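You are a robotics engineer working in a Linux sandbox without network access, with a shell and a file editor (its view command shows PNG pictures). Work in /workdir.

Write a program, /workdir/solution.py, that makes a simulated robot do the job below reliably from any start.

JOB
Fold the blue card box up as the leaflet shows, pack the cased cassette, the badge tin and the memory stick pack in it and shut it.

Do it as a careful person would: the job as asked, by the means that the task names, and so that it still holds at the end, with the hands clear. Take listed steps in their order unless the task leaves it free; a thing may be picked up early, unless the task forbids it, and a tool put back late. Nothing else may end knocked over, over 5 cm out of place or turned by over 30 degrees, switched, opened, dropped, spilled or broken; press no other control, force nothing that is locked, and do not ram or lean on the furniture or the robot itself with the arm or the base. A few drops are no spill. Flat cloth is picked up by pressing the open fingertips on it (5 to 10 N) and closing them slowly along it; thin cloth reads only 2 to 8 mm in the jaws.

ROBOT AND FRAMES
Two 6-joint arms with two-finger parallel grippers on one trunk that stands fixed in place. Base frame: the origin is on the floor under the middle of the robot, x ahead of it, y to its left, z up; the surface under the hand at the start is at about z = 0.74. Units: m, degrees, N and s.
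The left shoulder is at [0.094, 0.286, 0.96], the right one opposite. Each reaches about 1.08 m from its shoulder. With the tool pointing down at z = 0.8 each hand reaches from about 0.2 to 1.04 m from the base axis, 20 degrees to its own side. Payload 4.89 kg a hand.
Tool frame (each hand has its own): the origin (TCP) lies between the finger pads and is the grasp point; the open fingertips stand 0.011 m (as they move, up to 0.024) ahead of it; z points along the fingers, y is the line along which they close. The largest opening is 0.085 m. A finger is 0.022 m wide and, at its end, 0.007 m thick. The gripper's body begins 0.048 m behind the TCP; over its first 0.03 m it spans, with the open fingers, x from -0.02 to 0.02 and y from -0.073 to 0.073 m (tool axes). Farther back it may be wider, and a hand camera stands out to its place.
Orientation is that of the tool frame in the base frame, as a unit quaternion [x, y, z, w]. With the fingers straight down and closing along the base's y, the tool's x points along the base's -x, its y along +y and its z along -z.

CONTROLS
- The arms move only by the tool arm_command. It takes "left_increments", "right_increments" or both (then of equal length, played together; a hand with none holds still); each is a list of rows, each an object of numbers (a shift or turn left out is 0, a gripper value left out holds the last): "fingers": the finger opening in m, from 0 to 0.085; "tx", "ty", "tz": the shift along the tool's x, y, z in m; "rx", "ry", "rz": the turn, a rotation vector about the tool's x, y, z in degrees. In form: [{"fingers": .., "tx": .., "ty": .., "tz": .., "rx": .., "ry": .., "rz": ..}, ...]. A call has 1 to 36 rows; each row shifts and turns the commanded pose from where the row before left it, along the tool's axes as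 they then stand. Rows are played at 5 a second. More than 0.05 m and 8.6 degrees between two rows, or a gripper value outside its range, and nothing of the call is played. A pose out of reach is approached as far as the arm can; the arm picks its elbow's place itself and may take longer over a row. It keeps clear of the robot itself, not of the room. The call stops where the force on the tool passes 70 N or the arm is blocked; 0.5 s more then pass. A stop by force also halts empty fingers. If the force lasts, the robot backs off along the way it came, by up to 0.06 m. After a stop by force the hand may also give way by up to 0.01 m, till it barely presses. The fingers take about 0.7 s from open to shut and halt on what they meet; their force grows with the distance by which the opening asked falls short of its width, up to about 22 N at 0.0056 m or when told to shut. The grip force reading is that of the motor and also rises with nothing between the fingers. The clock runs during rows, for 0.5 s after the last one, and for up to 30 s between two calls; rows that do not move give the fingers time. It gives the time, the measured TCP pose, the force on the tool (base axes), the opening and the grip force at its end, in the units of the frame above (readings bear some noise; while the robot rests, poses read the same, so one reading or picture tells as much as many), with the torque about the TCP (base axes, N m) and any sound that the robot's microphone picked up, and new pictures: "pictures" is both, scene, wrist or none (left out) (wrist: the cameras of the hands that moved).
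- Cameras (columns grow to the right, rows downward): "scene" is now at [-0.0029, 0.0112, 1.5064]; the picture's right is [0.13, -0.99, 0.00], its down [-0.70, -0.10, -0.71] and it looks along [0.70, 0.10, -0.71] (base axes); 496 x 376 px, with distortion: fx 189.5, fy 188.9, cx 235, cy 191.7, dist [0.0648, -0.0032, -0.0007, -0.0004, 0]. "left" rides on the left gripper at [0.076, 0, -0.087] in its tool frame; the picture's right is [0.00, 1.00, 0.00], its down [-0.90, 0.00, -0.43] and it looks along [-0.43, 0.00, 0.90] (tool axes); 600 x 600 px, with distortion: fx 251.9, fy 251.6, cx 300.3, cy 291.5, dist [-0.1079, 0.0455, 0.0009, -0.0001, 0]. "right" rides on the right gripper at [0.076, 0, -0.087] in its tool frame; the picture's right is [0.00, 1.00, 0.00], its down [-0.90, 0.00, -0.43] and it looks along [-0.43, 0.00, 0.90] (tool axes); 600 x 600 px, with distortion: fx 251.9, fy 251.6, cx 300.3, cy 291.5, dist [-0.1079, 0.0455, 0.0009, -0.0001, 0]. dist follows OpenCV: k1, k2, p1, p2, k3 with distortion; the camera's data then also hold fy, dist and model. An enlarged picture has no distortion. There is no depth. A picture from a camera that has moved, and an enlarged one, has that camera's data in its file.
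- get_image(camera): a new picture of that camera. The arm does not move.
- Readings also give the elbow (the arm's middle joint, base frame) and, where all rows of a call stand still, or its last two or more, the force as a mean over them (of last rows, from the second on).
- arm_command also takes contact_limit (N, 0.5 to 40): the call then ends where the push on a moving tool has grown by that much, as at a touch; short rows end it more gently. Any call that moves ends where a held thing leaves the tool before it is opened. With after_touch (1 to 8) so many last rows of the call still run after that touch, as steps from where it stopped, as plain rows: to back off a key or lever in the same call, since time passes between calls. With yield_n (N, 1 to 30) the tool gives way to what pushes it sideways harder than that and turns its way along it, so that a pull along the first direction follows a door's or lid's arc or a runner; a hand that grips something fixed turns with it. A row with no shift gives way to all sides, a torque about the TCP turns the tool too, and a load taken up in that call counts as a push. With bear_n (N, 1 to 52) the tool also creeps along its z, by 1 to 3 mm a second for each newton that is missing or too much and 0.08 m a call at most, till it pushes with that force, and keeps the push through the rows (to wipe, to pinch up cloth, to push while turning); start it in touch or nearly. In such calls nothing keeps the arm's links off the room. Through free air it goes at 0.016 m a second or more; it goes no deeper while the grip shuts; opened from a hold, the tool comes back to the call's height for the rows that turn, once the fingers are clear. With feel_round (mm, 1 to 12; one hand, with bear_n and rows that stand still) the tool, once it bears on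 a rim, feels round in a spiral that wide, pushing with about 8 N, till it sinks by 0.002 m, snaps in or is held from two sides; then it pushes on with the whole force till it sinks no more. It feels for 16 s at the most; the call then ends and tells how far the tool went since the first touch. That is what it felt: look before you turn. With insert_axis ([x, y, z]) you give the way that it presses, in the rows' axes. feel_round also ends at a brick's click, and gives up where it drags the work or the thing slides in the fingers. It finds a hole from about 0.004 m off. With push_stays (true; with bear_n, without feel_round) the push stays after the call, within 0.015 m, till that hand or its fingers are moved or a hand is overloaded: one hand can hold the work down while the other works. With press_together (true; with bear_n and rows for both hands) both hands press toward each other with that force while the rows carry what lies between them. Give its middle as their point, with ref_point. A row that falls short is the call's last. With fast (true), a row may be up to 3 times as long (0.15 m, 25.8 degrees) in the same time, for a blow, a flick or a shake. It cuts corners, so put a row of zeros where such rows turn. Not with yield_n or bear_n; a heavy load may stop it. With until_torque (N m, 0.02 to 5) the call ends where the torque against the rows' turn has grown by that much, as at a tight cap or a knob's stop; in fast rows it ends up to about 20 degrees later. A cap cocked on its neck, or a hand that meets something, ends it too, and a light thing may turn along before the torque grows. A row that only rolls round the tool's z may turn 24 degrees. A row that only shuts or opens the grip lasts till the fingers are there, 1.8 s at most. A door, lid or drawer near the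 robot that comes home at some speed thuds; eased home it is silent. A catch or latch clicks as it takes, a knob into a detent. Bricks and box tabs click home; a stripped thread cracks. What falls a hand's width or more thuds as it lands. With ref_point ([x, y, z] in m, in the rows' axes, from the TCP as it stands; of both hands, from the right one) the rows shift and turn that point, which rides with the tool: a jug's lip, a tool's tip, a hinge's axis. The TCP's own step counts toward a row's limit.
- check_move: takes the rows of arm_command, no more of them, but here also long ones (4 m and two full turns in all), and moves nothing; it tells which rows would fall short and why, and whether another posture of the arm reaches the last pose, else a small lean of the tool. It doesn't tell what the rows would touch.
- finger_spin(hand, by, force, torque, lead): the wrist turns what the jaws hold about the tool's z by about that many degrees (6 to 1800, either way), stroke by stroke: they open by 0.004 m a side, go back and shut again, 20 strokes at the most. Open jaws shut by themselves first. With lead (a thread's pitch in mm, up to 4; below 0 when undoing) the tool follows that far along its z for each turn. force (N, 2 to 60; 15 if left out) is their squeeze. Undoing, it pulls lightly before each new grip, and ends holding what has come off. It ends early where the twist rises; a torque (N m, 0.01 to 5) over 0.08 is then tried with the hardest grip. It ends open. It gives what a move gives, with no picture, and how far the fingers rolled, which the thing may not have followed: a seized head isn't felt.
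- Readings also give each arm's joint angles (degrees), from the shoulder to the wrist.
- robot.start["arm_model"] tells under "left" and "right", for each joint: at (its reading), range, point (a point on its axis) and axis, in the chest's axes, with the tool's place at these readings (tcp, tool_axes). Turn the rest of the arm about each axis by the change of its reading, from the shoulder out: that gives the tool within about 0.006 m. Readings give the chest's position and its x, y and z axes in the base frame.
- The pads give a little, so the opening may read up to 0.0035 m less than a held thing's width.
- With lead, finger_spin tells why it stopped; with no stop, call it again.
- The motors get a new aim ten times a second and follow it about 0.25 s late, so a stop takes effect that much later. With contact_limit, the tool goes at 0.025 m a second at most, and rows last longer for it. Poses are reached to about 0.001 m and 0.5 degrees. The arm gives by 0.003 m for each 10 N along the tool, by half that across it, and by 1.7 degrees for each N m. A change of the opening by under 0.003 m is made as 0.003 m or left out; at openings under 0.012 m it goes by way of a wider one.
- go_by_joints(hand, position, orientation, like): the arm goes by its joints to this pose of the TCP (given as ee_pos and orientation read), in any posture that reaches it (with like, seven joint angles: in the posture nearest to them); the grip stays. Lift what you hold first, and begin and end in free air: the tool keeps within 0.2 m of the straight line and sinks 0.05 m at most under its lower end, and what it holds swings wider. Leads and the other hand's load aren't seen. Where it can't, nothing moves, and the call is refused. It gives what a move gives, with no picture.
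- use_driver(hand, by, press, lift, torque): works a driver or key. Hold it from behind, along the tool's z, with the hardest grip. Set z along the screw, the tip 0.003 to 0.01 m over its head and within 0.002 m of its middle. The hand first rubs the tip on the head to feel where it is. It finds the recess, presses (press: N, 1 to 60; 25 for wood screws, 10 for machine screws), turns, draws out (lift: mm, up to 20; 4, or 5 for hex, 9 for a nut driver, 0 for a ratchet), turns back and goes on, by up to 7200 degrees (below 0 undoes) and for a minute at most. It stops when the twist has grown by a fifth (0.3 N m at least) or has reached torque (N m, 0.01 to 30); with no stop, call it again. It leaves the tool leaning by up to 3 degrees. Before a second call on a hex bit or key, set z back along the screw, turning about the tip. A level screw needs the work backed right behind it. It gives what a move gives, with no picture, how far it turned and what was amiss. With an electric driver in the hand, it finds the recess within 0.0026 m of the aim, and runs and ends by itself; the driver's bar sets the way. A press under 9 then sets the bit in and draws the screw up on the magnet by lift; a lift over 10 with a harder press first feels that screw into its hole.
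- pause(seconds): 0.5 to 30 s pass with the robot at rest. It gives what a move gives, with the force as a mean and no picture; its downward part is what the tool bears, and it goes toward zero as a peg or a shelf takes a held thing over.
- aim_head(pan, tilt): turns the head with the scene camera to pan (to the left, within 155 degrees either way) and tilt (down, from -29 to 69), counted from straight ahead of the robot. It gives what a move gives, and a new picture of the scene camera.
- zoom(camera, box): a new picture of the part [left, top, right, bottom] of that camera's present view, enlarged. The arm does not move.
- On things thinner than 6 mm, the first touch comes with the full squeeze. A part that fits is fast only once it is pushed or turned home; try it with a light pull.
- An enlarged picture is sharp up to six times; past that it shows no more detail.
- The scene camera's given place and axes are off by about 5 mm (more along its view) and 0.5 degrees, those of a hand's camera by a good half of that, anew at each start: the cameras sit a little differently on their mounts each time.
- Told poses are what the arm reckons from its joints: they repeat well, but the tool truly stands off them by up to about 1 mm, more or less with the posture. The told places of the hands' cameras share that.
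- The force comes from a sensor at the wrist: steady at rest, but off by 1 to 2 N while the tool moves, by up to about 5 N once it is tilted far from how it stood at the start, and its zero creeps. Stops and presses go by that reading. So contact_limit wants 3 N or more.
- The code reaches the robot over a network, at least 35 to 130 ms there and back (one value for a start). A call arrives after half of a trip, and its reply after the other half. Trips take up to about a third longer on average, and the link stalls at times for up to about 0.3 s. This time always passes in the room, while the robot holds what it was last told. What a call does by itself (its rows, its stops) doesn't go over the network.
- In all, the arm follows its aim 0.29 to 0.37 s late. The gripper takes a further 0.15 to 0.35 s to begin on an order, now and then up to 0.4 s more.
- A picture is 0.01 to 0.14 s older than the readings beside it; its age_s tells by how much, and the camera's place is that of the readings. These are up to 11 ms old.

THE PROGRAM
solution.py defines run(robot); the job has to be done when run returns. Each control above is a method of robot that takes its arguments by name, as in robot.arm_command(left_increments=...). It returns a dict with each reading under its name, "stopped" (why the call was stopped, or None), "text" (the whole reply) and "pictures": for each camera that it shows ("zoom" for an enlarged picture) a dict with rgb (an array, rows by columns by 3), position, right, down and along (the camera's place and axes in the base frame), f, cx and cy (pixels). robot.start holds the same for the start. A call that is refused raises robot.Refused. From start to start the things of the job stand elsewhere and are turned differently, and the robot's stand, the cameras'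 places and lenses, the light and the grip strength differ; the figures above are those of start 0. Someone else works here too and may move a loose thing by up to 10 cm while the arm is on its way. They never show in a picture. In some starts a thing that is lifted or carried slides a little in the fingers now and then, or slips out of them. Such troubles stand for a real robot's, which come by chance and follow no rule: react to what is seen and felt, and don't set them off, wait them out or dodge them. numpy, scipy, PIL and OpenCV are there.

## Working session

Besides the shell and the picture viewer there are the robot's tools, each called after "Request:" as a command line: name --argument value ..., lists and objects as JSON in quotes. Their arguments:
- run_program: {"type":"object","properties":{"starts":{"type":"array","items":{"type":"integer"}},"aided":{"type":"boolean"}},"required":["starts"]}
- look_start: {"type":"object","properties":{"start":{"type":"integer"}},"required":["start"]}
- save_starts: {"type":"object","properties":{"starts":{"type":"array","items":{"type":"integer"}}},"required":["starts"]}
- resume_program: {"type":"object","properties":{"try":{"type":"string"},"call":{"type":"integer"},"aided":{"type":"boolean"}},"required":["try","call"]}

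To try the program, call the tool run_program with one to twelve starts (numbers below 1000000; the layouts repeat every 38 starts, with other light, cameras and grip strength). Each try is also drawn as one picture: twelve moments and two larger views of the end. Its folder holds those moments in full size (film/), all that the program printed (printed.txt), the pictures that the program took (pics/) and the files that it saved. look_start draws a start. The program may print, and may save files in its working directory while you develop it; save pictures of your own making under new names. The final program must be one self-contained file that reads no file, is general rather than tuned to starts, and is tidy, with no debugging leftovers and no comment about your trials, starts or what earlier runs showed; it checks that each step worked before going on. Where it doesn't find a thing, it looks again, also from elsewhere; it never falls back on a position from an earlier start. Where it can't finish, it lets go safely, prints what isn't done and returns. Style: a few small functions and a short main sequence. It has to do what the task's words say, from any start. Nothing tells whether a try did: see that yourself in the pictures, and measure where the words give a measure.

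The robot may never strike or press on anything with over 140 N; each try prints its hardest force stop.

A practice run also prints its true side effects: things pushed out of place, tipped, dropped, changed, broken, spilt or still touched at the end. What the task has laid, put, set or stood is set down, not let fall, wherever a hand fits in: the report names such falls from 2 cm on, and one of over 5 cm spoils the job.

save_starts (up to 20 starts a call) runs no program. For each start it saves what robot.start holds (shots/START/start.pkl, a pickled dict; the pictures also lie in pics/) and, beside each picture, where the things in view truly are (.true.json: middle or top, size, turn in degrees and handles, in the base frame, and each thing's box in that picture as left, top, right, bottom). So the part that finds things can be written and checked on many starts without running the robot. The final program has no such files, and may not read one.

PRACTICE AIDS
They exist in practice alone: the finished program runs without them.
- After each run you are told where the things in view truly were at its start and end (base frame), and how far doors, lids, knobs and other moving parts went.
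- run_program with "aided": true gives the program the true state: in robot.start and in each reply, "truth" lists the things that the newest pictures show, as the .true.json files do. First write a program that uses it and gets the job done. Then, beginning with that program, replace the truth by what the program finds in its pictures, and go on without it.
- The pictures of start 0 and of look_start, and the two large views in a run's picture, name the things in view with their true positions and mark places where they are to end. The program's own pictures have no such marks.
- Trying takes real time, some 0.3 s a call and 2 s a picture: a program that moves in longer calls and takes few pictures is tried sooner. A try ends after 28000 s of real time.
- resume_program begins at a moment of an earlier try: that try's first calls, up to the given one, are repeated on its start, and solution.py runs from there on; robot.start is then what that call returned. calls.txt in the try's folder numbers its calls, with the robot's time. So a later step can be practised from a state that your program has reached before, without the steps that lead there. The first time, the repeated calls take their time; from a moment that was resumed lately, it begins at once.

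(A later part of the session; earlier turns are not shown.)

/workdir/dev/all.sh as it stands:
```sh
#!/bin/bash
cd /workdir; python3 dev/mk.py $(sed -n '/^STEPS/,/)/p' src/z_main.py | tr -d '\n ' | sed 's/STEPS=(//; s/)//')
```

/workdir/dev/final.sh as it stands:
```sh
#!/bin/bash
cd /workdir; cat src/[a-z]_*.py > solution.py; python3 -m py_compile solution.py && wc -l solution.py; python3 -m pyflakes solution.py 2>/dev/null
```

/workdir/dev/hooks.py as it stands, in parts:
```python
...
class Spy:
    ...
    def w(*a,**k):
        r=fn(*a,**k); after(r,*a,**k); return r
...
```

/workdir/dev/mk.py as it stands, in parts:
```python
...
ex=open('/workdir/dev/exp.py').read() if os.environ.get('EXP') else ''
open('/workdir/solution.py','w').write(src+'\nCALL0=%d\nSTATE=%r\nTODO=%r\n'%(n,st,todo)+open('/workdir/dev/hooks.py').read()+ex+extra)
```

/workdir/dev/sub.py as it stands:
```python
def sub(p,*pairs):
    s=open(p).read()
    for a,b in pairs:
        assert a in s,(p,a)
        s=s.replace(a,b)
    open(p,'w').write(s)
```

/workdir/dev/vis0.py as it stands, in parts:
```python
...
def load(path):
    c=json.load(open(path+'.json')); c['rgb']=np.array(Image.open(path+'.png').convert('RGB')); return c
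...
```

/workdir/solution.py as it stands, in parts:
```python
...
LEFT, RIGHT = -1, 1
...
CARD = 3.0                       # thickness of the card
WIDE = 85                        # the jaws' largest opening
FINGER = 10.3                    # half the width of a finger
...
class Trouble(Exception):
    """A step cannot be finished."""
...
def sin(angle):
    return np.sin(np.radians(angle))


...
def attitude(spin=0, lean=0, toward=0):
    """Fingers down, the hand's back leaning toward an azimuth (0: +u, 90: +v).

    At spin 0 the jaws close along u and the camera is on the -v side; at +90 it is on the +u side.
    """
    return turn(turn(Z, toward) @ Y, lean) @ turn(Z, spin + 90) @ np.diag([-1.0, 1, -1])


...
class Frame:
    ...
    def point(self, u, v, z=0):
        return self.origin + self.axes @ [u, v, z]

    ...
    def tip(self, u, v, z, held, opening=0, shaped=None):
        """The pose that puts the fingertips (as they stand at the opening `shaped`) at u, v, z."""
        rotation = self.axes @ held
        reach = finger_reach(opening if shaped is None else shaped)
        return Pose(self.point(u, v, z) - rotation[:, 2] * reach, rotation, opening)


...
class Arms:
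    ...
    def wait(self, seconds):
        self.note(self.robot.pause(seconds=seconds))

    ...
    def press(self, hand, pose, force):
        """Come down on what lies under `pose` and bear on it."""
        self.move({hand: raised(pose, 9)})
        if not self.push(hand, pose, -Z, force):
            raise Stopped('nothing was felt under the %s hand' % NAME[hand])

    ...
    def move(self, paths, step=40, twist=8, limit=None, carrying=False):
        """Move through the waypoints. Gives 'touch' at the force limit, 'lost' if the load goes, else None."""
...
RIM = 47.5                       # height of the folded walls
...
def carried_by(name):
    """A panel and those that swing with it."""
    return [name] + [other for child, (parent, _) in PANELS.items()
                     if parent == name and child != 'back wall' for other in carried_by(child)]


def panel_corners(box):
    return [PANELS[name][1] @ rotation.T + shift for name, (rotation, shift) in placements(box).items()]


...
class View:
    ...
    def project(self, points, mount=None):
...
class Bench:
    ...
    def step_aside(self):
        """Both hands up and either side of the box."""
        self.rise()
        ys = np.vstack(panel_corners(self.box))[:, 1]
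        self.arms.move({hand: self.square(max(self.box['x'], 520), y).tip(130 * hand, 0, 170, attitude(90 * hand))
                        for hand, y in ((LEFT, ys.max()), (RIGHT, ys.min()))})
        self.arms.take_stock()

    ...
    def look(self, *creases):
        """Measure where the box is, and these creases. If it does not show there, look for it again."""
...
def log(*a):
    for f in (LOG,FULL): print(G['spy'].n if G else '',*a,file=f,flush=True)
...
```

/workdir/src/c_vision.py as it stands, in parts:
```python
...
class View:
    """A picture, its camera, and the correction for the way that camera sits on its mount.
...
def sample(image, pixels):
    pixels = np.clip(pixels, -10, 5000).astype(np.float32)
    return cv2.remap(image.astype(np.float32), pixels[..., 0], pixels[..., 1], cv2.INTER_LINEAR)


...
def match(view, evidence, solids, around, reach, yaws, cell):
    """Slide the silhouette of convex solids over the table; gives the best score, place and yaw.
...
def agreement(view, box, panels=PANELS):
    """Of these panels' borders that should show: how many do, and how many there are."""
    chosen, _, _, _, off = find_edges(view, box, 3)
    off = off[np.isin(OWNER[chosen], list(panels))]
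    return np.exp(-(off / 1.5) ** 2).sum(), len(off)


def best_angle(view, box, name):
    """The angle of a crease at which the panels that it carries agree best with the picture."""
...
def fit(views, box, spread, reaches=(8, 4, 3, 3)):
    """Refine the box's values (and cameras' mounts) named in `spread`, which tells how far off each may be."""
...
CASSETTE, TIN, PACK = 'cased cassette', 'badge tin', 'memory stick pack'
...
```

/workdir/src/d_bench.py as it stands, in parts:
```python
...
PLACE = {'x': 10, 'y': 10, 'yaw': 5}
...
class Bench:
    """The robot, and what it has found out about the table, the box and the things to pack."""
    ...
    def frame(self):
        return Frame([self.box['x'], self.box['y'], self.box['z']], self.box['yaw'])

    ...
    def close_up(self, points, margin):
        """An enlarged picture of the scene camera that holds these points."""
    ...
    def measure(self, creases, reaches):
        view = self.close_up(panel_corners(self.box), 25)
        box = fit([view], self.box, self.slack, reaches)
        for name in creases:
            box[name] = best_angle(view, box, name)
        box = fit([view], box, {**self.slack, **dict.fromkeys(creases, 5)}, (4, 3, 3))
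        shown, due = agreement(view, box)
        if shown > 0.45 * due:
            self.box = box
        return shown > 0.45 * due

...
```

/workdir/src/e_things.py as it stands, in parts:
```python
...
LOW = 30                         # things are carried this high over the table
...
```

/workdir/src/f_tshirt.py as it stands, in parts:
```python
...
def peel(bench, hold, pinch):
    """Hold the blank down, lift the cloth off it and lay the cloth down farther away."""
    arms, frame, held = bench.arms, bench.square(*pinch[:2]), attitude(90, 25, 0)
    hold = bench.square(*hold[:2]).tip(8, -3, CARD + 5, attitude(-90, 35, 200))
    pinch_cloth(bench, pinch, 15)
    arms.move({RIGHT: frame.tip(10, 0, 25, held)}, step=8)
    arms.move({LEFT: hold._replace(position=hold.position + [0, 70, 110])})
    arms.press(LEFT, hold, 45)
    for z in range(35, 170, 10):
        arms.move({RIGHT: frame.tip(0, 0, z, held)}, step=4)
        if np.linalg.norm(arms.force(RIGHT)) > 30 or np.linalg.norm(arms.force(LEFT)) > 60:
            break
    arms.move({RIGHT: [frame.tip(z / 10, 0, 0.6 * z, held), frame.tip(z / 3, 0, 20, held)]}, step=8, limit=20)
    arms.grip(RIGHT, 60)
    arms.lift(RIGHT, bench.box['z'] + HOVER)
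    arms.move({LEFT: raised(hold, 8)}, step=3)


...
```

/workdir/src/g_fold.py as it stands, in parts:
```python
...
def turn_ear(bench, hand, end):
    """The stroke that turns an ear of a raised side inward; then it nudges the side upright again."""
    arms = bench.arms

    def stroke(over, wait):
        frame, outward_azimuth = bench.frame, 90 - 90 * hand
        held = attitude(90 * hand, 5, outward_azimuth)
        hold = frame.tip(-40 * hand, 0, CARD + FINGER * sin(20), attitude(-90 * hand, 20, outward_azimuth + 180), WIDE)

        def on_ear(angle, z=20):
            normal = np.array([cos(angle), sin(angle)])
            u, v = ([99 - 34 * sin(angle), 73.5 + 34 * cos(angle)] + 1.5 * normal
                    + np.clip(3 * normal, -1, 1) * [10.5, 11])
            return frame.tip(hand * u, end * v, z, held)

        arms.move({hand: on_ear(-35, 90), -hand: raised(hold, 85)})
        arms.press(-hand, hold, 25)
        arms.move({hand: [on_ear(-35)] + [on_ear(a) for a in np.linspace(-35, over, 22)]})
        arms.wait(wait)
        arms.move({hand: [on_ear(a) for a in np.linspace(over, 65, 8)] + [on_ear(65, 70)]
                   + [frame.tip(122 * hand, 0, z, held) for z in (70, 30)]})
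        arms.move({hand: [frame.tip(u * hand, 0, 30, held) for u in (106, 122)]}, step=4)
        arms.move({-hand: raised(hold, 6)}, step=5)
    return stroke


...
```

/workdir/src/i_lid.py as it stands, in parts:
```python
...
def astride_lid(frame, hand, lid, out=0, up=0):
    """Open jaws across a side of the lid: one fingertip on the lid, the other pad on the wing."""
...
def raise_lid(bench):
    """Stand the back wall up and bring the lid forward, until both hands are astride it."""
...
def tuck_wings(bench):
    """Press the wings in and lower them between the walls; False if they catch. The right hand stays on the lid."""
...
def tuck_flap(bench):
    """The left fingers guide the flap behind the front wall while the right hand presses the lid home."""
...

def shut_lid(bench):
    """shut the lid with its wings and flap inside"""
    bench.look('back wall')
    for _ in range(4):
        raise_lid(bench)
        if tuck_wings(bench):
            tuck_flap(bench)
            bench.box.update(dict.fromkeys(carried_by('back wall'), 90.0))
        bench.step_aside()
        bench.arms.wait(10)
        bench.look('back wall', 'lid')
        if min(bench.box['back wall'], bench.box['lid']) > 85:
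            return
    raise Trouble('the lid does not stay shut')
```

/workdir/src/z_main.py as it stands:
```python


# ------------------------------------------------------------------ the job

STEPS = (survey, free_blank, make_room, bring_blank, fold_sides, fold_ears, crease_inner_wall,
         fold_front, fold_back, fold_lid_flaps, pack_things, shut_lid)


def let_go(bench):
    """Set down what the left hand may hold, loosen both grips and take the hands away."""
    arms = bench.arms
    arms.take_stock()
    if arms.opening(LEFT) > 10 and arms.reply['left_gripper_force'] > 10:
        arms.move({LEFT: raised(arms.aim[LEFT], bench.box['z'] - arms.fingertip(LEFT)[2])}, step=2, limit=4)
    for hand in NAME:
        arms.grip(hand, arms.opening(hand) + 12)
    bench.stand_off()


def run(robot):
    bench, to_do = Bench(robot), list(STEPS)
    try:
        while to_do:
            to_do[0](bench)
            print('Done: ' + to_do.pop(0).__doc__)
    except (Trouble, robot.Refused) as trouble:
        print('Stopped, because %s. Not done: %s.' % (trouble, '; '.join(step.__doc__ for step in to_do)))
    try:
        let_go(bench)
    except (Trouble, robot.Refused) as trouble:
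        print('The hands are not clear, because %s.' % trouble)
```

```bash
cd /workdir; cat > /tmp/m.py <<'E'
import glob,pickle,sys,numpy as np
exec(''.join(open(f).read() for f in sorted(glob.glob('/workdir/src/[a-y]_*.py'))))
for f in ('102_start124/m401','102_start127/m459','102_start124/m450','102_start124/m386','102_start127/m443','102_start127/m474'):
    pic,mounts,box,cr,reaches,T=pickle.load(open('/workdir/runs/%s.pkl'%f,'rb'))
    v=View(pic,'scene',mounts); b=box
    for k in range(3):
        b=fit([v],b,PLACE,reaches)
        sc=[(a,)+tuple(np.round(agreement(v,{**b,cr[0]:a},[cr[0]]),1)) for a in (-7.5,0,73,86,90)]
        print(f,k,'%.1f %.1f %.1f'%(b['x'],b['y'],b['yaw']),'%.2f'%np.divide(*agreement(v,b)),cr[0],best_angle(v,b,cr[0]),' '.join('%g:%g/%g'%s for s in sc))
E
python3 /tmp/m.py; sed -n 75,140p src/h_front.py; cat src/j_pack.py
```

```text
102_start124/m401 0 530.0 -88.4 -78.7 0.31 right back ear 85.5 -7.5:0/14 0:0/6 73:0.8/10 86:0.9/10 90:0.9/10
102_start124/m401 1 527.5 -83.5 -76.4 0.72 right back ear -6.0 -7.5:11.1/14 0:3.9/6 73:1/10 86:0/10 90:0/10
102_start124/m401 2 527.5 -83.5 -76.4 0.72 right back ear -6.0 -7.5:11.1/14 0:3.8/6 73:1/10 86:0.1/10 90:0/10
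102_start127/m459 0 608.1 -84.4 -77.4 0.45 right back ear 85.5 -7.5:0.7/13 0:3/6 73:1.2/10 86:1.6/10 90:1/10
102_start127/m459 1 606.9 -82.6 -76.6 0.80 right back ear -9.0 -7.5:11.7/13 0:2.6/6 73:0.1/10 86:0/10 90:0/10
102_start127/m459 2 606.9 -82.6 -76.6 0.80 right back ear -9.0 -7.5:11.9/13 0:2.6/6 73:0.1/10 86:0/10 90:0/10
102_start124/m450 0 451.2 4.0 -62.8 0.25 right back ear 73.5 -7.5:0.4/16 0:0.1/7 73:1.8/10 86:0.9/10 90:0/10
102_start124/m450 1 443.2 11.3 -64.9 0.67 right back ear -6.0 -7.5:13/16 0:4.2/7 73:0.1/10 86:0/10 90:0/10
102_start124/m450 2 443.2 11.3 -64.9 0.67 right back ear -6.0 -7.5:13.1/16 0:4.1/7 73:0.1/10 86:0/10 90:0/10
102_start124/m386 0 526.0 -116.9 -90.2 0.75 right front ear 90.0 -7.5:0.9/22 0:1.1/19 73:8.3/19 86:13/19 90:16.8/19
102_start124/m386 1 526.0 -116.9 -90.2 0.76 right front ear 88.5 -7.5:0.9/22 0:1.1/19 73:8.4/19 86:13/19 90:15.7/19
102_start124/m386 2 526.0 -116.9 -90.2 0.76 right front ear 88.5 -7.5:0.9/22 0:1.1/19 73:8.5/19 86:13/19 90:15.7/19
102_start127/m443 0 605.7 -115.6 -90.3 0.82 right front ear 85.5 -7.5:0.6/22 0:1.5/19 73:9.7/19 86:18.1/19 90:10.8/19
102_start127/m443 1 605.8 -115.6 -90.3 0.82 right front ear 85.5 -7.5:0.8/22 0:1.5/19 73:9.7/19 86:18.1/19 90:10.7/19
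102_start127/m443 2 605.8 -115.6 -90.3 0.82 right front ear 85.5 -7.5:0.8/22 0:1.5/19 73:9.7/19 86:18.1/19 90:10.8/19
102_start127/m474 0 608.2 -82.7 -76.7 0.78 left front ear 90.0 -7.5:0/0 0:0/0 73:3.4/17 86:6.3/17 90:11.9/16
102_start127/m474 1 608.2 -82.7 -76.7 0.78 left front ear 90.0 -7.5:0/0 0:0/0 73:3.7/17 86:6.6/17 90:11.8/16
102_start127/m474 2 608.2 -82.7 -76.7 0.78 left front ear 90.0 -7.5:0/0 0:0/0 73:3.5/17 86:6.6/17 90:11.9/16

    def jaws(v, z, opening, lean):
        return frame.tip(15 * hand, v + opening / 2 * cos(lean), z + opening / 2 * sin(lean),
                         attitude(90 * hand, lean, 270), opening)

    def on_inner_wall(slope):
        lean = np.interp(slope, [20, 75], [25, 0])
        v = np.interp(slope, [50, 90], [-75, -70.5]) + 36 * cos(slope) + 1.5 * sin(slope)
        z = np.interp(slope, [50, 90], [52.5, 49]) - 36 * sin(slope) + 1.5 * cos(slope)
        opening = (v + 77.5) / cos(lean)
        return jaws(-77.5, z - opening * sin(lean), opening, lean)

    hold = holding_floor(frame, -hand, 55)
    ridge = frame.tip(-65 * hand, -73, 55, attitude(-90 * hand, 30, 90 + 90 * hand))
    arms.move({hand: jaws(-125, 90, 80, 25), -hand: raised(hold, 85)})
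    arms.press(-hand, hold, 35)
    arms.move({hand: jaws(-120, 25, 80, 25)}, step=20)
    arms.move({hand: [jaws(-100, 25, 80, 25), jaws(-77.5, 45, 70, 25)]}, step=5)
    arms.move({hand: [jaws(-77.5, 45, opening, 25) for opening in (55, 42, 42, 42)]}, step=3)
    arms.move({hand: [on_inner_wall(slope) for slope in range(0, 81, 5) for _ in range(2)]
               + [on_inner_wall(90)._replace(opening=0)] * 4}, step=3, twist=3)
    if arms.opening(hand) > 25:
        arms.grip(hand, 80)
        arms.move({hand: [jaws(-120, 25, 80, 25), jaws(-125, 90, 80, 25)]}, step=10)
        arms.move({-hand: raised(hold, 6)}, step=5)
        return False
    arms.move({-hand: raised(hold, 25)}, step=10)
    arms.move({-hand: [frame.tip(-60 * hand, 40, 90, attitude(-90 * hand, 30, 90 + 90 * hand)), raised(ridge, 22)]})
    arms.press(-hand, ridge, 45)
    arms.grip(hand, 35)
    arms.lift(hand, frame.origin[2] + 110)
    arms.move({-hand: raised(ridge, 10)}, step=5)
    return True


def press_ridge(bench):
    """Press the wall top level above both tabs."""
    for u in (-45, 45):
        ridge = bench.frame.tip(u, -70, RIM + 1, attitude(0))
        bench.arms.move({RIGHT: raised(ridge, 30)})
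        bench.arms.press(RIGHT, ridge, 52)
        bench.arms.move({RIGHT: raised(ridge, 15)}, step=5)


def fold_front(bench):
    """fold the front wall up and roll it over until its tabs click home"""
    slide(bench, bench.edge + FRONT_BACK)
    bend(bench, 'front wall', 42, 93, 5, raise_front(bench))
    bench.arms.heard = ''
    for hand in (LEFT, RIGHT, LEFT, RIGHT):
        if roll_in(bench, hand):
            bench.box.update(dict.fromkeys(carried_by('front wall') + carried_by('left side')
                                           + carried_by('right side'), 90.0))
        bench.look('front wall')
        if bench.box['front wall'] > 80:
            press_ridge(bench)
            if bench.arms.heard.count('click') >= 2:
                return bench.look()
    if bench.box['front wall'] < 80:
        raise Trouble("the inner wall's tabs do not hold")


# ------------------------------------------------------------------ packing

BERTHS = {CASSETTE: (43, 6, 90), TIN: (-41, 34, 90), PACK: (-41, -25, 0)}     # u, v and yaw in the box


def put_in(bench, thing):
    """Carry a thing over the wall and lay it in its berth. A standing cassette is leaned over and let down."""
    arms, frame, pose = bench.arms, bench.frame, holding(thing)
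    u, v, yaw = BERTHS[thing.name]
    roll = 58 if thing.size[2] > RIM else 0
    berth, yaw = frame.point(80 if roll else u, v, CARD), frame.yaw + yaw
    if not pick_up(bench, thing):
        return
    near = berth + unit(thing.place - berth) * min(np.linalg.norm(thing.place - berth), 230)
    if carry(bench, thing.name, [pose(near, thing.yaw, LOW), pose(near, thing.yaw, RIM + 15),
                                 pose(berth, yaw, RIM + 15, roll=roll)]):
        arms.move({LEFT: pose(berth, yaw, 14, roll=roll)}, step=5, limit=6)
        arms.move({LEFT: pose(berth, yaw, -3, roll=roll)}, step=1.5, limit=4)
        down = arms.aim[LEFT]
        if roll:
            arms.move({LEFT: [raised(down, lift)._replace(opening=opening) for opening, lift in
                              ((30, 1), (45, 1), (60, 2), (72, 3), (WIDE, 5)) for _ in range(3)]})
            arms.move({LEFT: down._replace(position=down.position + 5 * Z - 7 * frame.axes[:, 0])}, step=3)
        else:
            arms.grip(LEFT, thing.size[1] + 9)
        bench.last_seen[thing.name] = frame.point(u, v, CARD)
    bench.rise()


def is_packed(bench, thing):
    """Does the thing lie low and within the walls?"""
    corners = bench.frame.local(thing.place + thing_solid(thing.name, thing.size) @ turn(Z, thing.yaw).T)
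    return thing.size[2] < 40 and (np.abs(corners[:, :2] - [0, 3]) < [95, 73]).all()


def pack(bench, name):
    for _ in range(7):
        thing = bench.seen_from_above(name, bench.last_seen[name]) or bench.locate(name)
        if is_packed(bench, thing):
            return
        put_in(bench, thing)
        bench.look()
    raise Trouble('the %s could not be laid in the box' % name)


def pack_things(bench):
    """pack the cassette, the tin and the memory stick pack"""
    for name in 2 * list(BERTHS):                # the second round finds them all still in
        pack(bench, name)
```

```bash
cd /workdir; python3 - <<'E'
import sys; sys.path.insert(0,'dev')
from sub import sub
sub('src/d_bench.py',("""        view = self.close_up(panel_corners(self.box), 25)
        box = fit([view], self.box, self.slack, reaches)
        for name in creases:""","""        view, box = self.close_up(panel_corners(self.box), 25), self.box
        for _ in range(3):                       # the creases can only be read once the place has settled
            box, before = fit([view], box, self.slack, reaches), box
            if all(abs(box[key] - before[key]) < PLACE[key] / 2 for key in PLACE):
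                break
        for name in creases:"""))
sub('src/g_fold.py',("""    \"\"\"The stroke that turns an ear of a raised side inward; then it nudges the side upright again.\"\"\"
""","""    \"\"\"The stroke that turns an ear of a raised side inward; then it nudges the side upright again.

    For a back ear the other hand also holds the back wall flat, so that the ear passes over it.
    \"\"\"
"""),
("""        hold = frame.tip(-40 * hand, 0, CARD + FINGER * sin(20), attitude(-90 * hand, 20, outward_azimuth + 180), WIDE)
""","""        hold = frame.tip(-38 * hand, 58 if end > 0 else 0, CARD + FINGER * sin(20),
                         attitude(-90 * hand, 20, outward_azimuth + 180), WIDE)
"""))
sub('src/f_tshirt.py',("arms.press(LEFT, hold, 45)","arms.press(LEFT, hold, 35)"))
h=open('dev/hooks.py').read()
z=open('src/z_main.py').read()
if 'def let_go' not in h:
    open('dev/hooks.py','w').write(h+'\n'+z[z.index('def let_go'):z.index('def run')])
E
bash dev/final.sh; python3 - <<'E'
import ast,re,collections,builtins
s=open('/workdir/solution.py').read(); t=ast.parse(s)
defs=[n.name for n in ast.walk(t) if isinstance(n,(ast.FunctionDef,ast.ClassDef))]+[x.id for n in t.body if isinstance(n,ast.Assign) for tg in n.targets for x in ast.walk(tg) if isinstance(x,ast.Name)]
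print('unused',[d for d in defs if len(re.findall(r'\b%s\b'%d,s))<2])
bound=set(defs)|{n.id for n in ast.walk(t) if isinstance(n,ast.Name) and isinstance(n.ctx,ast.Store)}|{a.arg for a in ast.walk(t) if isinstance(a,ast.arg)}|{(a.asname or a.name) for a in ast.walk(t) if isinstance(a,ast.alias)}|{h.name for h in ast.walk(t) if isinstance(h,ast.ExceptHandler)}|set(dir(builtins))
print('undefined',{n.id for n in ast.walk(t) if isinstance(n,ast.Name) and n.id not in bound})
print('long',[i+1 for i,l in enumerate(s.split('\n')) if len(l)>120])
import symtable
g=set(symtable.symtable(s,'s','exec').get_identifiers())|set(dir(builtins))
def walk(tb):
    for sy in tb.get_symbols():
        if sy.is_global() and sy.get_name() not in g: print('global missing',tb.get_name(),sy.get_name())
    for c in tb.get_children(): walk(c)
walk(symtable.symtable(s,'s','exec'))
E
cat > /tmp/m2.py <<'E'
import glob,pickle,numpy as np
exec(open('/workdir/solution.py').read())
for f in sorted(glob.glob('/workdir/runs/102_start12[37]/m*.pkl'))+['/workdir/runs/102_start124/m401.pkl']:
    pic,mounts,box,cr,reaches,T=pickle.load(open(f,'rb'))
    b=Bench.__new__(Bench); b.box=dict(box); b.slack=PLACE; b.close_up=lambda *a:View(pic,'scene',mounts)
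    r=b.measure(cr,reaches); print(f[-12:-4],r,*['%s=%.0f'%(''.join(w[0] for w in c.split()),b.box[c]) for c in cr],end=' | ')
E
python3 /tmp/m2.py; echo; grep -o "^[0-9]* look.*=.*" runs/102_start123/log.txt | awk '{$2=$3=$4="";printf "%s |",$0}'
```

```text
1548 solution.py
unused ['run']
undefined set()
long [561, 854]
123/m180 True f=-4 lw=0 rw=2 | 123/m306 True rs=85 rfe=-8 rbe=-7 | 123/m333 True ls=96 lfe=-3 lbe=-1 | 123/m355 True rfe=90 rs=86 | 123/m369 True rbe=95 rs=86 | 123/m382 True lfe=88 ls=84 | 123/m395 True lbe=95 ls=84 | 123/m415 True iw=46 | 123/m429 True iw=87 | 123/m450 True fw=49 | 123/m472 True fw=88 | 123/m505 True b=37 | 123/m526 True rw=50 | 123/m547 True lw=48 | 123/m566 True f=88 | 123/m568 True b=37 | 123/m576 True bw=34 | 123/m630 True bw=34 | 123/m670 True bw=92 l=86 | 127/m278 True f=-5 lw=1 rw=3 | 127/m394 True rs=86 rfe=-12 rbe=-6 | 127/m422 True ls=86 lfe=0 lbe=0 | 127/m443 True rfe=86 rs=87 | 127/m459 True rbe=-8 rs=87 | 127/m474 True lfe=87 ls=79 | 127/m489 True lbe=1 ls=82 | 127/m493 True lbe=1 ls=82 | 127/m509 True lbe=-1 ls=83 | 127/m523 True lbe=-0 ls=84 | 127/m538 True lbe=-0 ls=84 | 124/m401 True rbe=-6 rs=87 | 
180    flap=-4 lw=0 rw=2 |306    rs=85 rfe=-8 rbe=-7 |333    ls=96 lfe=-3 lbe=-1 |355    rs=86 rfe=90 |369    rs=86 rbe=95 |382    ls=84 lfe=88 |395    ls=84 lbe=95 |415    iw=46 |429    iw=87 |450    fw=49 |472    fw=88 |505    base=37 |526    rw=50 |547    lw=48 |566    flap=88 |568    base=37 |576    bw=34 |630    bw=34 |670    bw=92 lid=86 |
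```

```bash
cd /workdir; grep -h "bw=.* lid=" runs/0[89]*/log.txt runs/102*/log.txt | grep look | grep -o "look [0-9.]*\|bw=.*" | paste - - | tr '\n' ';'; echo; sed -n '561p;854p' solution.py
```

```text
look 0.88	bw=92 lid=85;look 0.76	bw=92 lid=85;look 0.71	bw=92 lid=82/82 flap=90/95;look 0.69	bw=92 lid=85/91;look 0.72	bw=92 lid=86;look 0.75	bw=92 lid=87;look 0.86	bw=92 lid=86/92;look 0.69	bw=92 lid=86/91;look 0.75	bw=92 lid=87;look 0.75	bw=92 lid=86;look 0.71	bw=92 lid=87;look 0.70	bw=92 lid=87;
            score, place, yaw = match(view, evidence, solids, place, reach, [0] if name == TIN else range(0, 180, 10), 3)
    barred = thing.name != CASSETTE and np.linalg.norm((way - bench.last_seen[CASSETTE]) / [100, 55, 1], axis=1).min() < 1
```

```bash
cd /workdir; grep -A2 "bw=92 lid=8[25]" runs/0[89]*/log.txt runs/102*/log.txt | cut -c1-150; cat > /tmp/m3.py <<'E'
import glob,pickle,numpy as np,re
exec(open('/workdir/solution.py').read())
tiles=[]
for lg in sorted(glob.glob('/workdir/runs/0[89]*/log.txt')+glob.glob('/workdir/runs/102*/log.txt')):
    for l in open(lg):
        if 'bw=92 lid=' in l:
            pic,mounts,box,cr,reaches,T=pickle.load(open(lg[:-7]+'m%03d.pkl'%int(l.split()[0]),'rb'))
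            v=View(pic,'scene',mounts); b=fit([v],box,PLACE,reaches); b=fit([v],b,PLACE,(4,3,3))
            t=T.get('blue card box lid',{}).get('now')
            print(lg[14:26],t,' '.join('%d:%.0f/%d'%((a,)+agreement(v,{**b,'lid':a},carried_by('lid'))) for a in (74,78,82,84,86,88,90,92)))
            im=pic['rgb'].copy()
            for c in panel_corners(b): cv2.polylines(im,[np.int32(v.project(c)*16)],True,(255,255,0),1,cv2.LINE_AA,4)
            if len(tiles)<4: tiles.append(np.vstack([cv2.resize(pic['rgb'],(420,318)),cv2.resize(im,(420,318))]))
cv2.imwrite('/tmp/c.png',np.hstack(tiles)[...,::-1])
E
python3 /tmp/m3.py
```

```text
runs/093_start79/log.txt:611 look 0.88 613.8,-107.3,-95.1 T(615,-107,-95,0) bw=92 lid=85
runs/093_start79/log.txt-611 done t=1242
--
runs/093_start81/log.txt:534 look 0.76 575.7,-108.4,-96.7 T(573,-109,-96,0) bw=92 lid=85
runs/093_start81/log.txt-534 done t=1138
--
runs/093_start84/log.txt:577 look 0.71 613.7,-63.6,-92.4 T(614,-63,-92,0) bw=92 lid=82/82 flap=90/95
runs/093_start84/log.txt:608 look 0.69 614.8,-64.1,-92.5 T(616,-64,-92,0) bw=92 lid=85/91
runs/093_start84/log.txt-608 done t=1269
093_start79/ None 74:24/100 78:31/99 82:37/93 84:41/94 86:48/94 88:54/94 90:42/94 92:28/92
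093_start81/ None 74:24/100 78:30/99 82:31/93 84:32/94 86:33/94 88:38/94 90:30/94 92:18/92
093_start84/ 82.3 74:39/100 78:37/99 82:36/93 84:42/93 86:48/93 88:43/93 90:39/93 92:35/91
093_start84/ 90.9 74:38/100 78:42/99 82:43/93 84:42/93 86:45/93 88:50/93 90:44/93 92:32/91
093_start87/ None 74:16/102 78:13/101 82:12/94 84:13/94 86:17/94 88:29/94 90:32/94 92:19/92
093_start88/ None 74:29/102 78:26/101 82:26/94 84:27/94 86:30/94 88:41/94 90:45/94 92:33/92
096_start90/ 91.6 74:31/100 78:38/99 82:44/94 84:46/94 86:49/94 88:53/94 90:42/94 92:29/92
096_start91/ 91.0 74:15/102 78:16/101 82:19/94 84:22/94 86:26/94 88:37/94 90:34/94 92:21/94
102_start115 None 74:28/102 78:27/101 82:27/94 84:29/94 86:32/94 88:42/94 90:46/94 92:37/92
102_start123 None 74:36/102 78:36/101 82:36/94 84:38/94 86:43/94 88:52/94 90:48/94 92:37/94
102_start129 None 74:22/102 78:21/101 82:21/94 84:22/94 86:26/94 88:37/94 90:39/94 92:26/94
102_start131 None 74:19/102 78:19/101 82:21/94 84:23/94 86:27/94 88:39/94 90:43/94 92:30/92
```

View /tmp/c.png

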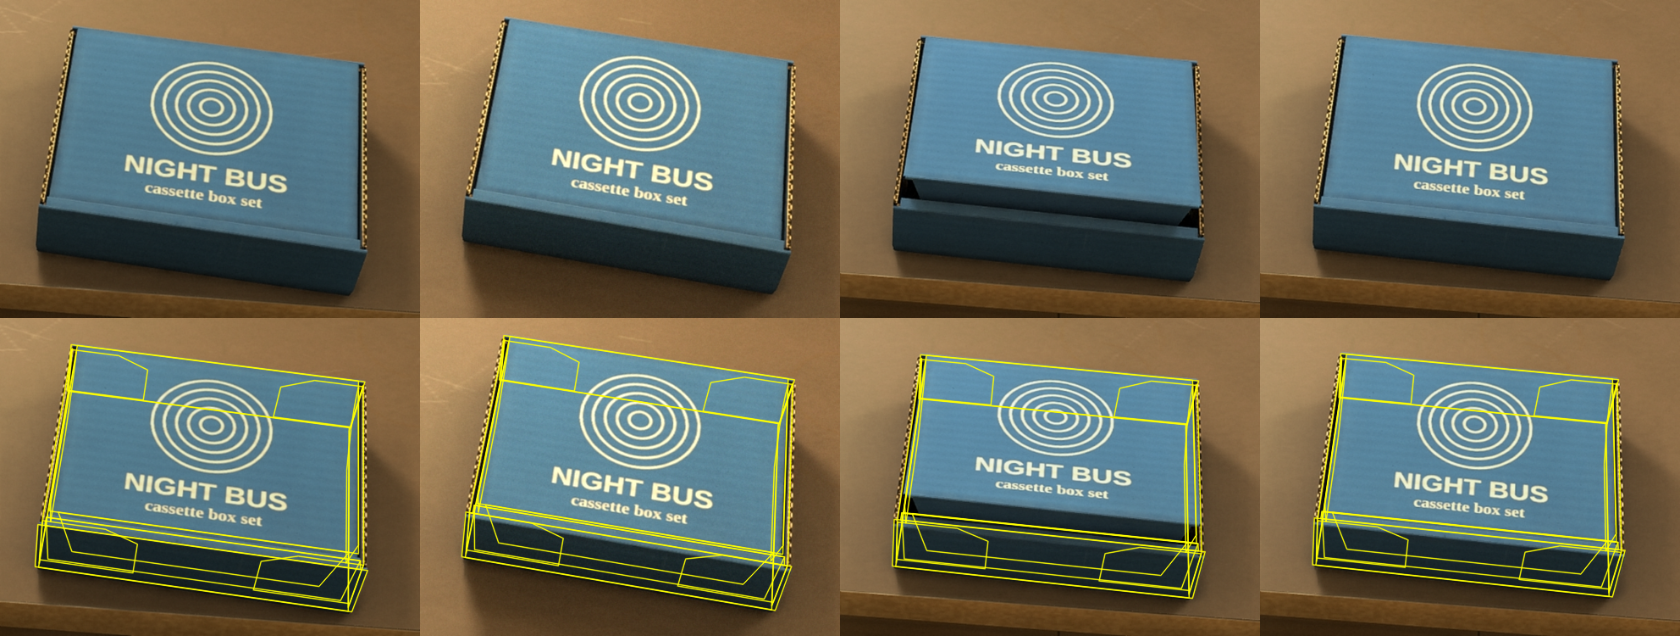

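```bash
cd /workdir; python3 - <<'E'
import sys; sys.path.insert(0,'dev')
from sub import sub
s=open('src/i_lid.py').read()
s=s[:s.index('def shut_lid')]+'''def lies_flush(bench):
    """Does the lid's top reach the front wall? If it stands open, the flap shows there in another shade."""
    view, frame = bench.close_up(panel_corners(bench.box), 25), bench.frame
    points = np.array([[frame.point(u, v, RIM) for u in range(-80, 81, 4)] for v in range(-66, 31, 4)])
    shades = np.log(np.median(sample(view.rgb[..., 2], view.project(points)), 1))
    return np.abs(shades[1:4] - np.median(shades[10:])).max() < 0.2


def shut_lid(bench):
    """shut the lid with its wings and flap inside"""
    bench.look('back wall')
    for _ in range(4):
        wings_in = bench.box['lid'] > 65
        if wings_in:
            bench.arms.move({RIGHT: [astride_lid(bench.frame, RIGHT, 68, *off) for off in ((50, 60), (16, 0))]}, step=20)
        else:
            raise_lid(bench)
        if wings_in or tuck_wings(bench):
            tuck_flap(bench)
            bench.box.update(dict.fromkeys(carried_by('back wall'), 90.0))
        bench.step_aside()
        bench.arms.wait(10)
        bench.look('back wall', 'lid')
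        if min(bench.box['back wall'], bench.box['lid']) > 82 and lies_flush(bench):
            return
    raise Trouble('the lid does not stay shut')
'''
s=s.replace("""            bench.arms.move({RIGHT: [astride_lid(bench.frame, RIGHT, 68, *off) for off in ((50, 60), (16, 0))]}, step=20)
""","""            bench.arms.move({RIGHT: [astride_lid(bench.frame, RIGHT, 68, 50, 60),
                                     astride_lid(bench.frame, RIGHT, 68, 16)]}, step=20)
""")
open('src/i_lid.py','w').write(s)
sub('src/c_vision.py',("""            score, place, yaw = match(view, evidence, solids, place, reach, [0] if name == TIN else range(0, 180, 10), 3)
""","""            yaws = [0] if name == TIN else range(0, 180, 10)
            score, place, yaw = match(view, evidence, solids, place, reach, yaws, 3)
"""))
sub('src/e_things.py',("""    barred = thing.name != CASSETTE and np.linalg.norm((way - bench.last_seen[CASSETTE]) / [100, 55, 1], axis=1).min() < 1
    height = 80 if barred else LOW
""","""    barred = np.linalg.norm((way - bench.last_seen[CASSETTE]) / [100, 55, 1], axis=1).min() < 1
    height = 80 if barred and thing.name != CASSETTE else LOW
"""))
E
bash dev/final.sh; cat > /tmp/m4.py <<'E'
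import glob,pickle,numpy as np,re
exec(open('/workdir/solution.py').read())
for lg in sorted(glob.glob('/workdir/runs/0[6-9]*/log.txt')+glob.glob('/workdir/runs/102*/log.txt')):
    for l in open(lg):
        if re.search(r'look .*bw=(8[5-9]|9\d)\S* lid=',l):
            try: pic,mounts,box,cr,reaches,T=pickle.load(open(lg[:-7]+'m%03d.pkl'%int(l.split()[0]),'rb'))
            except Exception: continue
            b=Bench.__new__(Bench); b.box=dict(box); b.slack=PLACE; v=View(pic,'scene',mounts); b.close_up=lambda *a:v
            b.measure(cr,reaches); F=b.frame
            P=np.array([[F.point(u, w, RIM) for u in range(-80, 81, 4)] for w in range(-66, 31, 4)])
            sh=np.log(np.median(sample(v.rgb[...,2],v.project(P)),1))
            print(lg[14:26],T.get('blue card box lid',{}).get('now'),'%.1f %.1f'%(b.box['back wall'],b.box['lid']),lies_flush(b),np.round(sh[:12]-np.median(sh[10:]),2))
E
python3 /tmp/m4.py
```

```text
1562 solution.py
073_start43/ None 92.4 85.6 True [-0.09 -0.04 -0.07 -0.03 -0.06 -0.03 -0.01 -0.03 -0.02 -0.01 -0.01 -0.03]
073_start44/ 90.8 91.8 86.4 True [-0.09  0.01 -0.01  0.03  0.01  0.01 -0.04  0.02  0.01  0.02 -0.03  0.  ]
073_start52/ 91.2 91.7 86.0 True [-0.08 -0.   -0.01  0.01 -0.   -0.   -0.01  0.    0.    0.02 -0.01 -0.01]
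073_start53/ 91.1 91.8 87.5 True [-0.09  0.   -0.02  0.   -0.    0.   -0.05  0.01  0.01  0.02 -0.01 -0.  ]
073_start55/ 91.6 91.9 86.8 True [-0.07 -0.01 -0.04 -0.   -0.04 -0.01  0.01 -0.02  0.01 -0.01  0.   -0.02]
073_start56/ None 91.8 87.3 True [-0.11 -0.01 -0.03  0.   -0.02 -0.01 -0.04  0.   -0.    0.01 -0.02 -0.01]
073_start57/ 90.7 91.7 87.1 True [-0.1   0.01 -0.02  0.02 -0.    0.01 -0.06  0.02  0.01  0.02 -0.04  0.01]
073_start7/l 91.3 91.5 85.8 True [-0.08 -0.01 -0.02  0.   -0.03 -0.01 -0.01 -0.    0.    0.   -0.01 -0.01]
093_start79/ None 92.2 85.5 True [-0.08 -0.02 -0.03 -0.01 -0.03 -0.01 -0.01 -0.01 -0.01 -0.   -0.01 -0.02]
093_start81/ None 92.3 85.0 True [-0.1  -0.03 -0.03 -0.   -0.03 -0.02 -0.01 -0.01 -0.    0.   -0.02 -0.02]
093_start84/ 82.3 91.7 82.4 False [-1.59 -1.3  -1.24 -1.21 -0.11 -0.01 -0.02  0.01 -0.01 -0.   -0.02 -0.01]
093_start84/ 90.9 91.6 85.1 True [-0.1  -0.   -0.02  0.01 -0.01  0.01 -0.03  0.    0.    0.01 -0.03 -0.  ]
093_start87/ None 92.3 86.4 True [-0.08 -0.02 -0.05 -0.01 -0.04 -0.02  0.   -0.01  0.01  0.    0.   -0.02]
093_start88/ None 91.7 86.8 True [-0.1  -0.02 -0.03 -0.01 -0.02 -0.02 -0.03 -0.01 -0.    0.   -0.01 -0.01]
096_start90/ 91.6 91.7 85.8 True [-0.07 -0.02 -0.03 -0.01 -0.04 -0.01 -0.   -0.01 -0.    0.   -0.01 -0.02]
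096_start91/ 91.0 92.0 86.5 True [-0.09 -0.   -0.02 -0.    0.   -0.01 -0.04  0.02  0.02  0.02 -0.02  0.  ]
102_start115 None 91.7 87.1 True [-0.08 -0.01 -0.03  0.   -0.02 -0.01 -0.    0.    0.    0.   -0.01 -0.02]
102_start123 None 92.4 85.8 True [-0.12 -0.01 -0.03  0.01 -0.    0.   -0.05  0.01  0.01  0.03 -0.03 -0.01]
102_start129 None 91.9 86.7 True [-0.1   0.01 -0.01  0.02  0.    0.01 -0.05  0.02  0.01  0.02 -0.03  0.  ]
102_start131 None 91.6 87.1 True [-0.08 -0.02 -0.03 -0.   -0.03 -0.01  0.   -0.01  0.01  0.01  0.   -0.01]
```

```bash
cd /workdir; sed -i 's/np.abs(shades\[1:4\] - np.median(shades\[10:\])).max() < 0.2/np.abs(shades[:3] - np.median(shades[10:])).max() < 0.3/; s/bench.box\[.lid.\]) > 82 and/bench.box['"'lid'"']) > 80 and/' src/i_lid.py; bash dev/final.sh; grep -n "shades\[:3\]\|> 80 and lies" solution.py; cp solution.py dev/tidy_103.py
```

```text
1562 solution.py
1459:    return np.abs(shades[:3] - np.median(shades[10:])).max() < 0.3
1478:        if min(bench.box['back wall'], bench.box['lid']) > 80 and lies_flush(bench):
```

Request:
run_program --starts '[162,165,20,21,22,23,24,25,26,27,28,29]'

```text
start 162: the program ran to its end; ended at 1352 s after 666 calls; force stops 0; side effects: none; picture: runs/103_start162/film.png
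truly, at the start (base frame, m): blue card box middle [0.644, -0.154, 0.742], turned -171.0 degrees; cased cassette middle [0.753, 0.019, 0.775], turned -26.0 degrees; blue card box inside top [0.644, -0.156, 0.743], turned -171.0 degrees; badge tin middle [0.546, 0.116, 0.749], turned -11.0 degrees; memory stick pack middle [0.674, 0.127, 0.748], turned -12.0 degrees; blue card box back wall middle [0.659, -0.252, 0.742], turned to 0.3 degrees (shut 90.0, open 0.0); blue card box lid middle [0.673, -0.345, 0.743], turned to 0.8 degrees (shut 90.0, open 0.0); cover nut middle [0.654, 0.34, 0.855], turned -90.0 degrees; blue card box left back ear middle [0.776, -0.234, 0.742], turned to 0.0 degrees (shut 90.0, open 0.0); tape echo mix knob middle [0.6, 0.256, 0.778], turned to 135.0 degrees (shut 0.0, open 270.0); blue card box left lid wing middle [0.781, -0.332, 0.743], turned to -0.0 degrees (shut 90.0, open 0.0); blue card box right back ear middle [0.541, -0.27, 0.742], turned to 0.0 degrees (shut 90.0, open 0.0); head cover middle [0.654, 0.34, 0.827], turned -90.0 degrees; blue card box right lid wing middle [0.566, -0.365, 0.743], turned to -0.0 degrees (shut 90.0, open 0.0); blue card box lid flap middle [0.687, -0.434, 0.745], turned to -0.0 degrees (shut 90.0, open 0.0); tape echo repeat knob middle [0.6, 0.298, 0.778], turned to 135.0 degrees (shut 0.0, open 270.0)
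truly, at the end (base frame, m): blue card box middle [0.575, -0.11, 0.741], turned -94.0 degrees; cased cassette middle [0.578, -0.148, 0.751], turned -3.0 degrees; blue card box inside top [0.577, -0.11, 0.743], turned -94.0 degrees; badge tin middle [0.615, -0.071, 0.752], turned -13.0 degrees; memory stick pack middle [0.553, -0.067, 0.751], turned -94.0 degrees; cracked pinch roller middle [0.59, 0.53, 0.747], turned -90.0 degrees; cover nut middle [0.654, 0.34, 0.855], turned -90.0 degrees; head cover middle [0.654, 0.34, 0.827], turned -90.0 degrees
truly, parts that move: blue card box back wall turns from 90 (shut) to 0 (open) degrees: 0.3 at the start, -0.7 to 90.6 on the way, 90.5 at the end; blue card box lid turns from 90 (shut) to 0 (open) degrees: 0.8 at the start, -14.3 to 91 on the way, 91 at the end; blue card box left back ear turns from 90 (shut) to 0 (open) degrees: 0 at the start, -17.2 to 156.7 on the way, 90.5 at the end; tape echo mix knob turns from 0 (shut) to 270 (open) degrees: 135 at the start, 135 to 135 on the way, 135 at the end; blue card box left lid wing turns from 90 (shut) to 0 (open) degrees: -0 at the start, -0 to 104.6 on the way, 87.6 at the end; blue card box right back ear turns from 90 (shut) to 0 (open) degrees: 0 at the start, -17.9 to 152.7 on the way, 90 at the end; blue card box right lid wing turns from 90 (shut) to 0 (open) degrees: -0 at the start, -0 to 107.4 on the way, 87.6 at the end; blue card box lid flap turns from 90 (shut) to 0 (open) degrees: -0 at the start, -0 to 142.1 on the way, 89.4 at the end
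Done: find the blank and the table
Done: get the blank clear of the shirt
Done: move the things to pack out of the way
Done: lay the blank square before the robot
Done: fold the side walls up
Done: turn the four ears in
Done: crease the inner wall so that it will roll in
Done: fold the front wall up and roll it over until its tabs click home
Done: crease the back wall by tipping the tray over it
Done: fold the lid's wings and flap, and stand the tray on its floor again
Done: pack the cassette, the tin and the memory stick pack
Done: shut the lid with its wings and flap inside

start 165: the program ran to its end; ended at 1509 s after 718 calls; force stops 0; side effects: none; picture: runs/103_start165/film.png
truly, at the start (base frame, m): blue card box middle [0.71, -0.218, 0.742], turned 168.0 degrees; cased cassette middle [0.746, 0.009, 0.775], turned 5.0 degrees; blue card box inside top [0.71, -0.22, 0.743], turned 168.0 degrees; badge tin middle [0.646, 0.147, 0.749], turned -53.0 degrees; memory stick pack middle [0.881, 0.025, 0.748], turned -119.0 degrees; cover nut middle [0.704, 0.34, 0.855], turned -90.0 degrees; tape echo mix knob middle [0.65, 0.256, 0.778], turned to 135.0 degrees (shut 0.0, open 270.0); head cover middle [0.704, 0.34, 0.827], turned -90.0 degrees; tape echo repeat knob middle [0.65, 0.298, 0.778], turned to 135.0 degrees (shut 0.0, open 270.0); tape echo time knob middle [0.65, 0.34, 0.778], turned to 135.0 degrees (shut 0.0, open 270.0); blue card box right back ear middle [0.574, -0.291, 0.742], turned to -0.0 degrees (shut 90.0, open 0.0); tape echo middle [0.739, 0.34, 0.8], turned -90.0 degrees; blue card box right side middle [0.593, -0.194, 0.742], turned to -0.0 degrees (shut 90.0, open 0.0); blue card box right lid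 wing middle [0.563, -0.388, 0.743], turned to -0.0 degrees (shut 90.0, open 0.0); blue card box back wall middle [0.69, -0.315, 0.742], turned to 0.4 degrees (shut 90.0, open 0.0); blue card box lid middle [0.671, -0.408, 0.743], turned to 0.3 degrees (shut 90.0, open 0.0)
truly, at the end (base frame, m): blue card box middle [0.574, -0.111, 0.741], turned -95.0 degrees; cased cassette middle [0.577, -0.157, 0.751], turned -5.0 degrees; blue card box inside top [0.575, -0.111, 0.743], turned -95.0 degrees; badge tin middle [0.613, -0.074, 0.752], turned -58.0 degrees; memory stick pack middle [0.551, -0.07, 0.751], turned 85.0 degrees
truly, parts that move: tape echo mix knob turns from 0 (shut) to 270 (open) degrees: 135 at the start, 135 to 135 on the way, 135 at the end; tape echo repeat knob turns from 0 (shut) to 270 (open) degrees: 135 at the start, 135 to 135 on the way, 135 at the end; tape echo time knob turns from 0 (shut) to 270 (open) degrees: 135 at the start, 135 to 135 on the way, 135 at the end; blue card box right back ear turns from 90 (shut) to 0 (open) degrees: -0 at the start, -17.3 to 154.9 on the way, 90 at the end; blue card box right side turns from 90 (shut) to 0 (open) degrees: -0 at the start, -0 to 142.2 on the way, 89.8 at the end; blue card box right lid wing turns from 90 (shut) to 0 (open) degrees: -0 at the start, -0 to 105.6 on the way, 87.6 at the end; blue card box back wall turns from 90 (shut) to 0 (open) degrees: 0.4 at the start, -0.5 to 90.5 on the way, 90.5 at the end; blue card box lid turns from 90 (shut) to 0 (open) degrees: 0.3 at the start, -5.5 to 90.9 on the way, 90.9 at the end
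Done: find the blank and the table
Done: get the blank clear of the shirt
Done: move the things to pack out of the way
Done: lay the blank square before the robot
Done: fold the side walls up
Done: turn the four ears in
Done: crease the inner wall so that it will roll in
Done: fold the front wall up and roll it over until its tabs click home
Done: crease the back wall by tipping the tray over it
Done: fold the lid's wings and flap, and stand the tray on its floor again
Done: pack the cassette, the tin and the memory stick pack
Done: shut the lid with its wings and flap inside

start 20: the program ran to its end; ended at 1488 s after 737 calls; force stops 0; side effects: none; picture: runs/103_start20/film.png
truly, at the start (base frame, m): blue card box middle [0.592, -0.196, 0.742], turned 152.0 degrees; cased cassette middle [0.775, 0.114, 0.775], turned 16.0 degrees; blue card box inside top [0.591, -0.197, 0.744], turned 152.0 degrees; badge tin middle [0.515, 0.072, 0.749], turned 49.0 degrees; memory stick pack middle [0.611, 0.12, 0.748], turned -6.0 degrees; blue card box left side middle [0.697, -0.251, 0.743], turned to -0.0 degrees (shut 90.0, open 0.0); cover nut middle [0.654, 0.39, 0.855], turned -90.0 degrees; blue card box left back ear middle [0.651, -0.338, 0.743], turned to -0.0 degrees (shut 90.0, open 0.0); tape echo mix knob middle [0.6, 0.306, 0.778], turned to 135.0 degrees (shut 0.0, open 270.0); head cover middle [0.654, 0.39, 0.827], turned -90.0 degrees; blue card box back wall middle [0.545, -0.283, 0.742], turned to 0.1 degrees (shut 90.0, open 0.0); blue card box left front ear middle [0.744, -0.161, 0.743], turned to -0.0 degrees (shut 90.0, open 0.0); tape echo repeat knob middle [0.6, 0.348, 0.778], turned to 135.0 degrees (shut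 0.0, open 270.0); blue card box left lid wing middle [0.596, -0.42, 0.743], turned to 0.2 degrees (shut 90.0, open 0.0); blue card box front wall middle [0.638, -0.108, 0.742], turned to -0.0 degrees (shut 90.0, open 0.0); tape echo time knob middle [0.6, 0.39, 0.778], turned to 135.0 degrees (shut 0.0, open 270.0)
truly, at the end (base frame, m): blue card box middle [0.574, -0.112, 0.741], turned -94.0 degrees; cased cassette middle [0.576, -0.157, 0.751], turned -5.0 degrees; blue card box inside top [0.575, -0.112, 0.743], turned -94.0 degrees; badge tin middle [0.613, -0.073, 0.752], turned 44.0 degrees; memory stick pack middle [0.552, -0.068, 0.751], turned -94.0 degrees; cover nut middle [0.654, 0.39, 0.855], turned -90.0 degrees; tape echo time knob middle [0.6, 0.39, 0.778], turned to 135.0 degrees (shut 0.0, open 270.0); cracked pinch roller middle [0.59, 0.58, 0.747], turned -90.0 degrees; head cover middle [0.654, 0.39, 0.827], turned -90.0 degrees; tape echo repeat knob middle [0.6, 0.348, 0.778], turned to 135.0 degrees (shut 0.0, open 270.0); tape echo mix knob middle [0.6, 0.306, 0.778], turned to 135.0 degrees (shut 0.0, open 270.0)
truly, parts that move: blue card box left side turns from 90 (shut) to 0 (open) degrees: -0 at the start, -0 to 141.1 on the way, 89.3 at the end; blue card box left back ear turns from 90 (shut) to 0 (open) degrees: -0 at the start, -14 to 156.6 on the way, 90.8 at the end; tape echo mix knob turns from 0 (shut) to 270 (open) degrees: 135 at the start, 135 to 135 on the way, 135 at the end; blue card box back wall turns from 90 (shut) to 0 (open) degrees: 0.1 at the start, -0.7 to 90.6 on the way, 90.6 at the end; blue card box left front ear turns from 90 (shut) to 0 (open) degrees: -0 at the start, -14 to 157.8 on the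 way, 89.6 at the end; tape echo repeat knob turns from 0 (shut) to 270 (open) degrees: 135 at the start, 135 to 135 on the way, 135 at the end; blue card box left lid wing turns from 90 (shut) to 0 (open) degrees: 0.2 at the start, 0.2 to 104.2 on the way, 87.5 at the end; blue card box front wall turns from 90 (shut) to 0 (open) degrees: -0 at the start, -0.3 to 90.7 on the way, 89.3 at the end
Done: find the blank and the table
Done: get the blank clear of the shirt
Done: move the things to pack out of the way
Done: lay the blank square before the robot
Done: fold the side walls up
Done: turn the four ears in
Done: crease the inner wall so that it will roll in
Done: fold the front wall up and roll it over until its tabs click home
Done: crease the back wall by tipping the tray over it
Done: fold the lid's wings and flap, and stand the tray on its floor again
Done: pack the cassette, the tin and the memory stick pack
Done: shut the lid with its wings and flap inside

start 21: the program ran to its end; ended at 1168 s after 559 calls; force stops 0; side effects: none; picture: runs/103_start21/film.png
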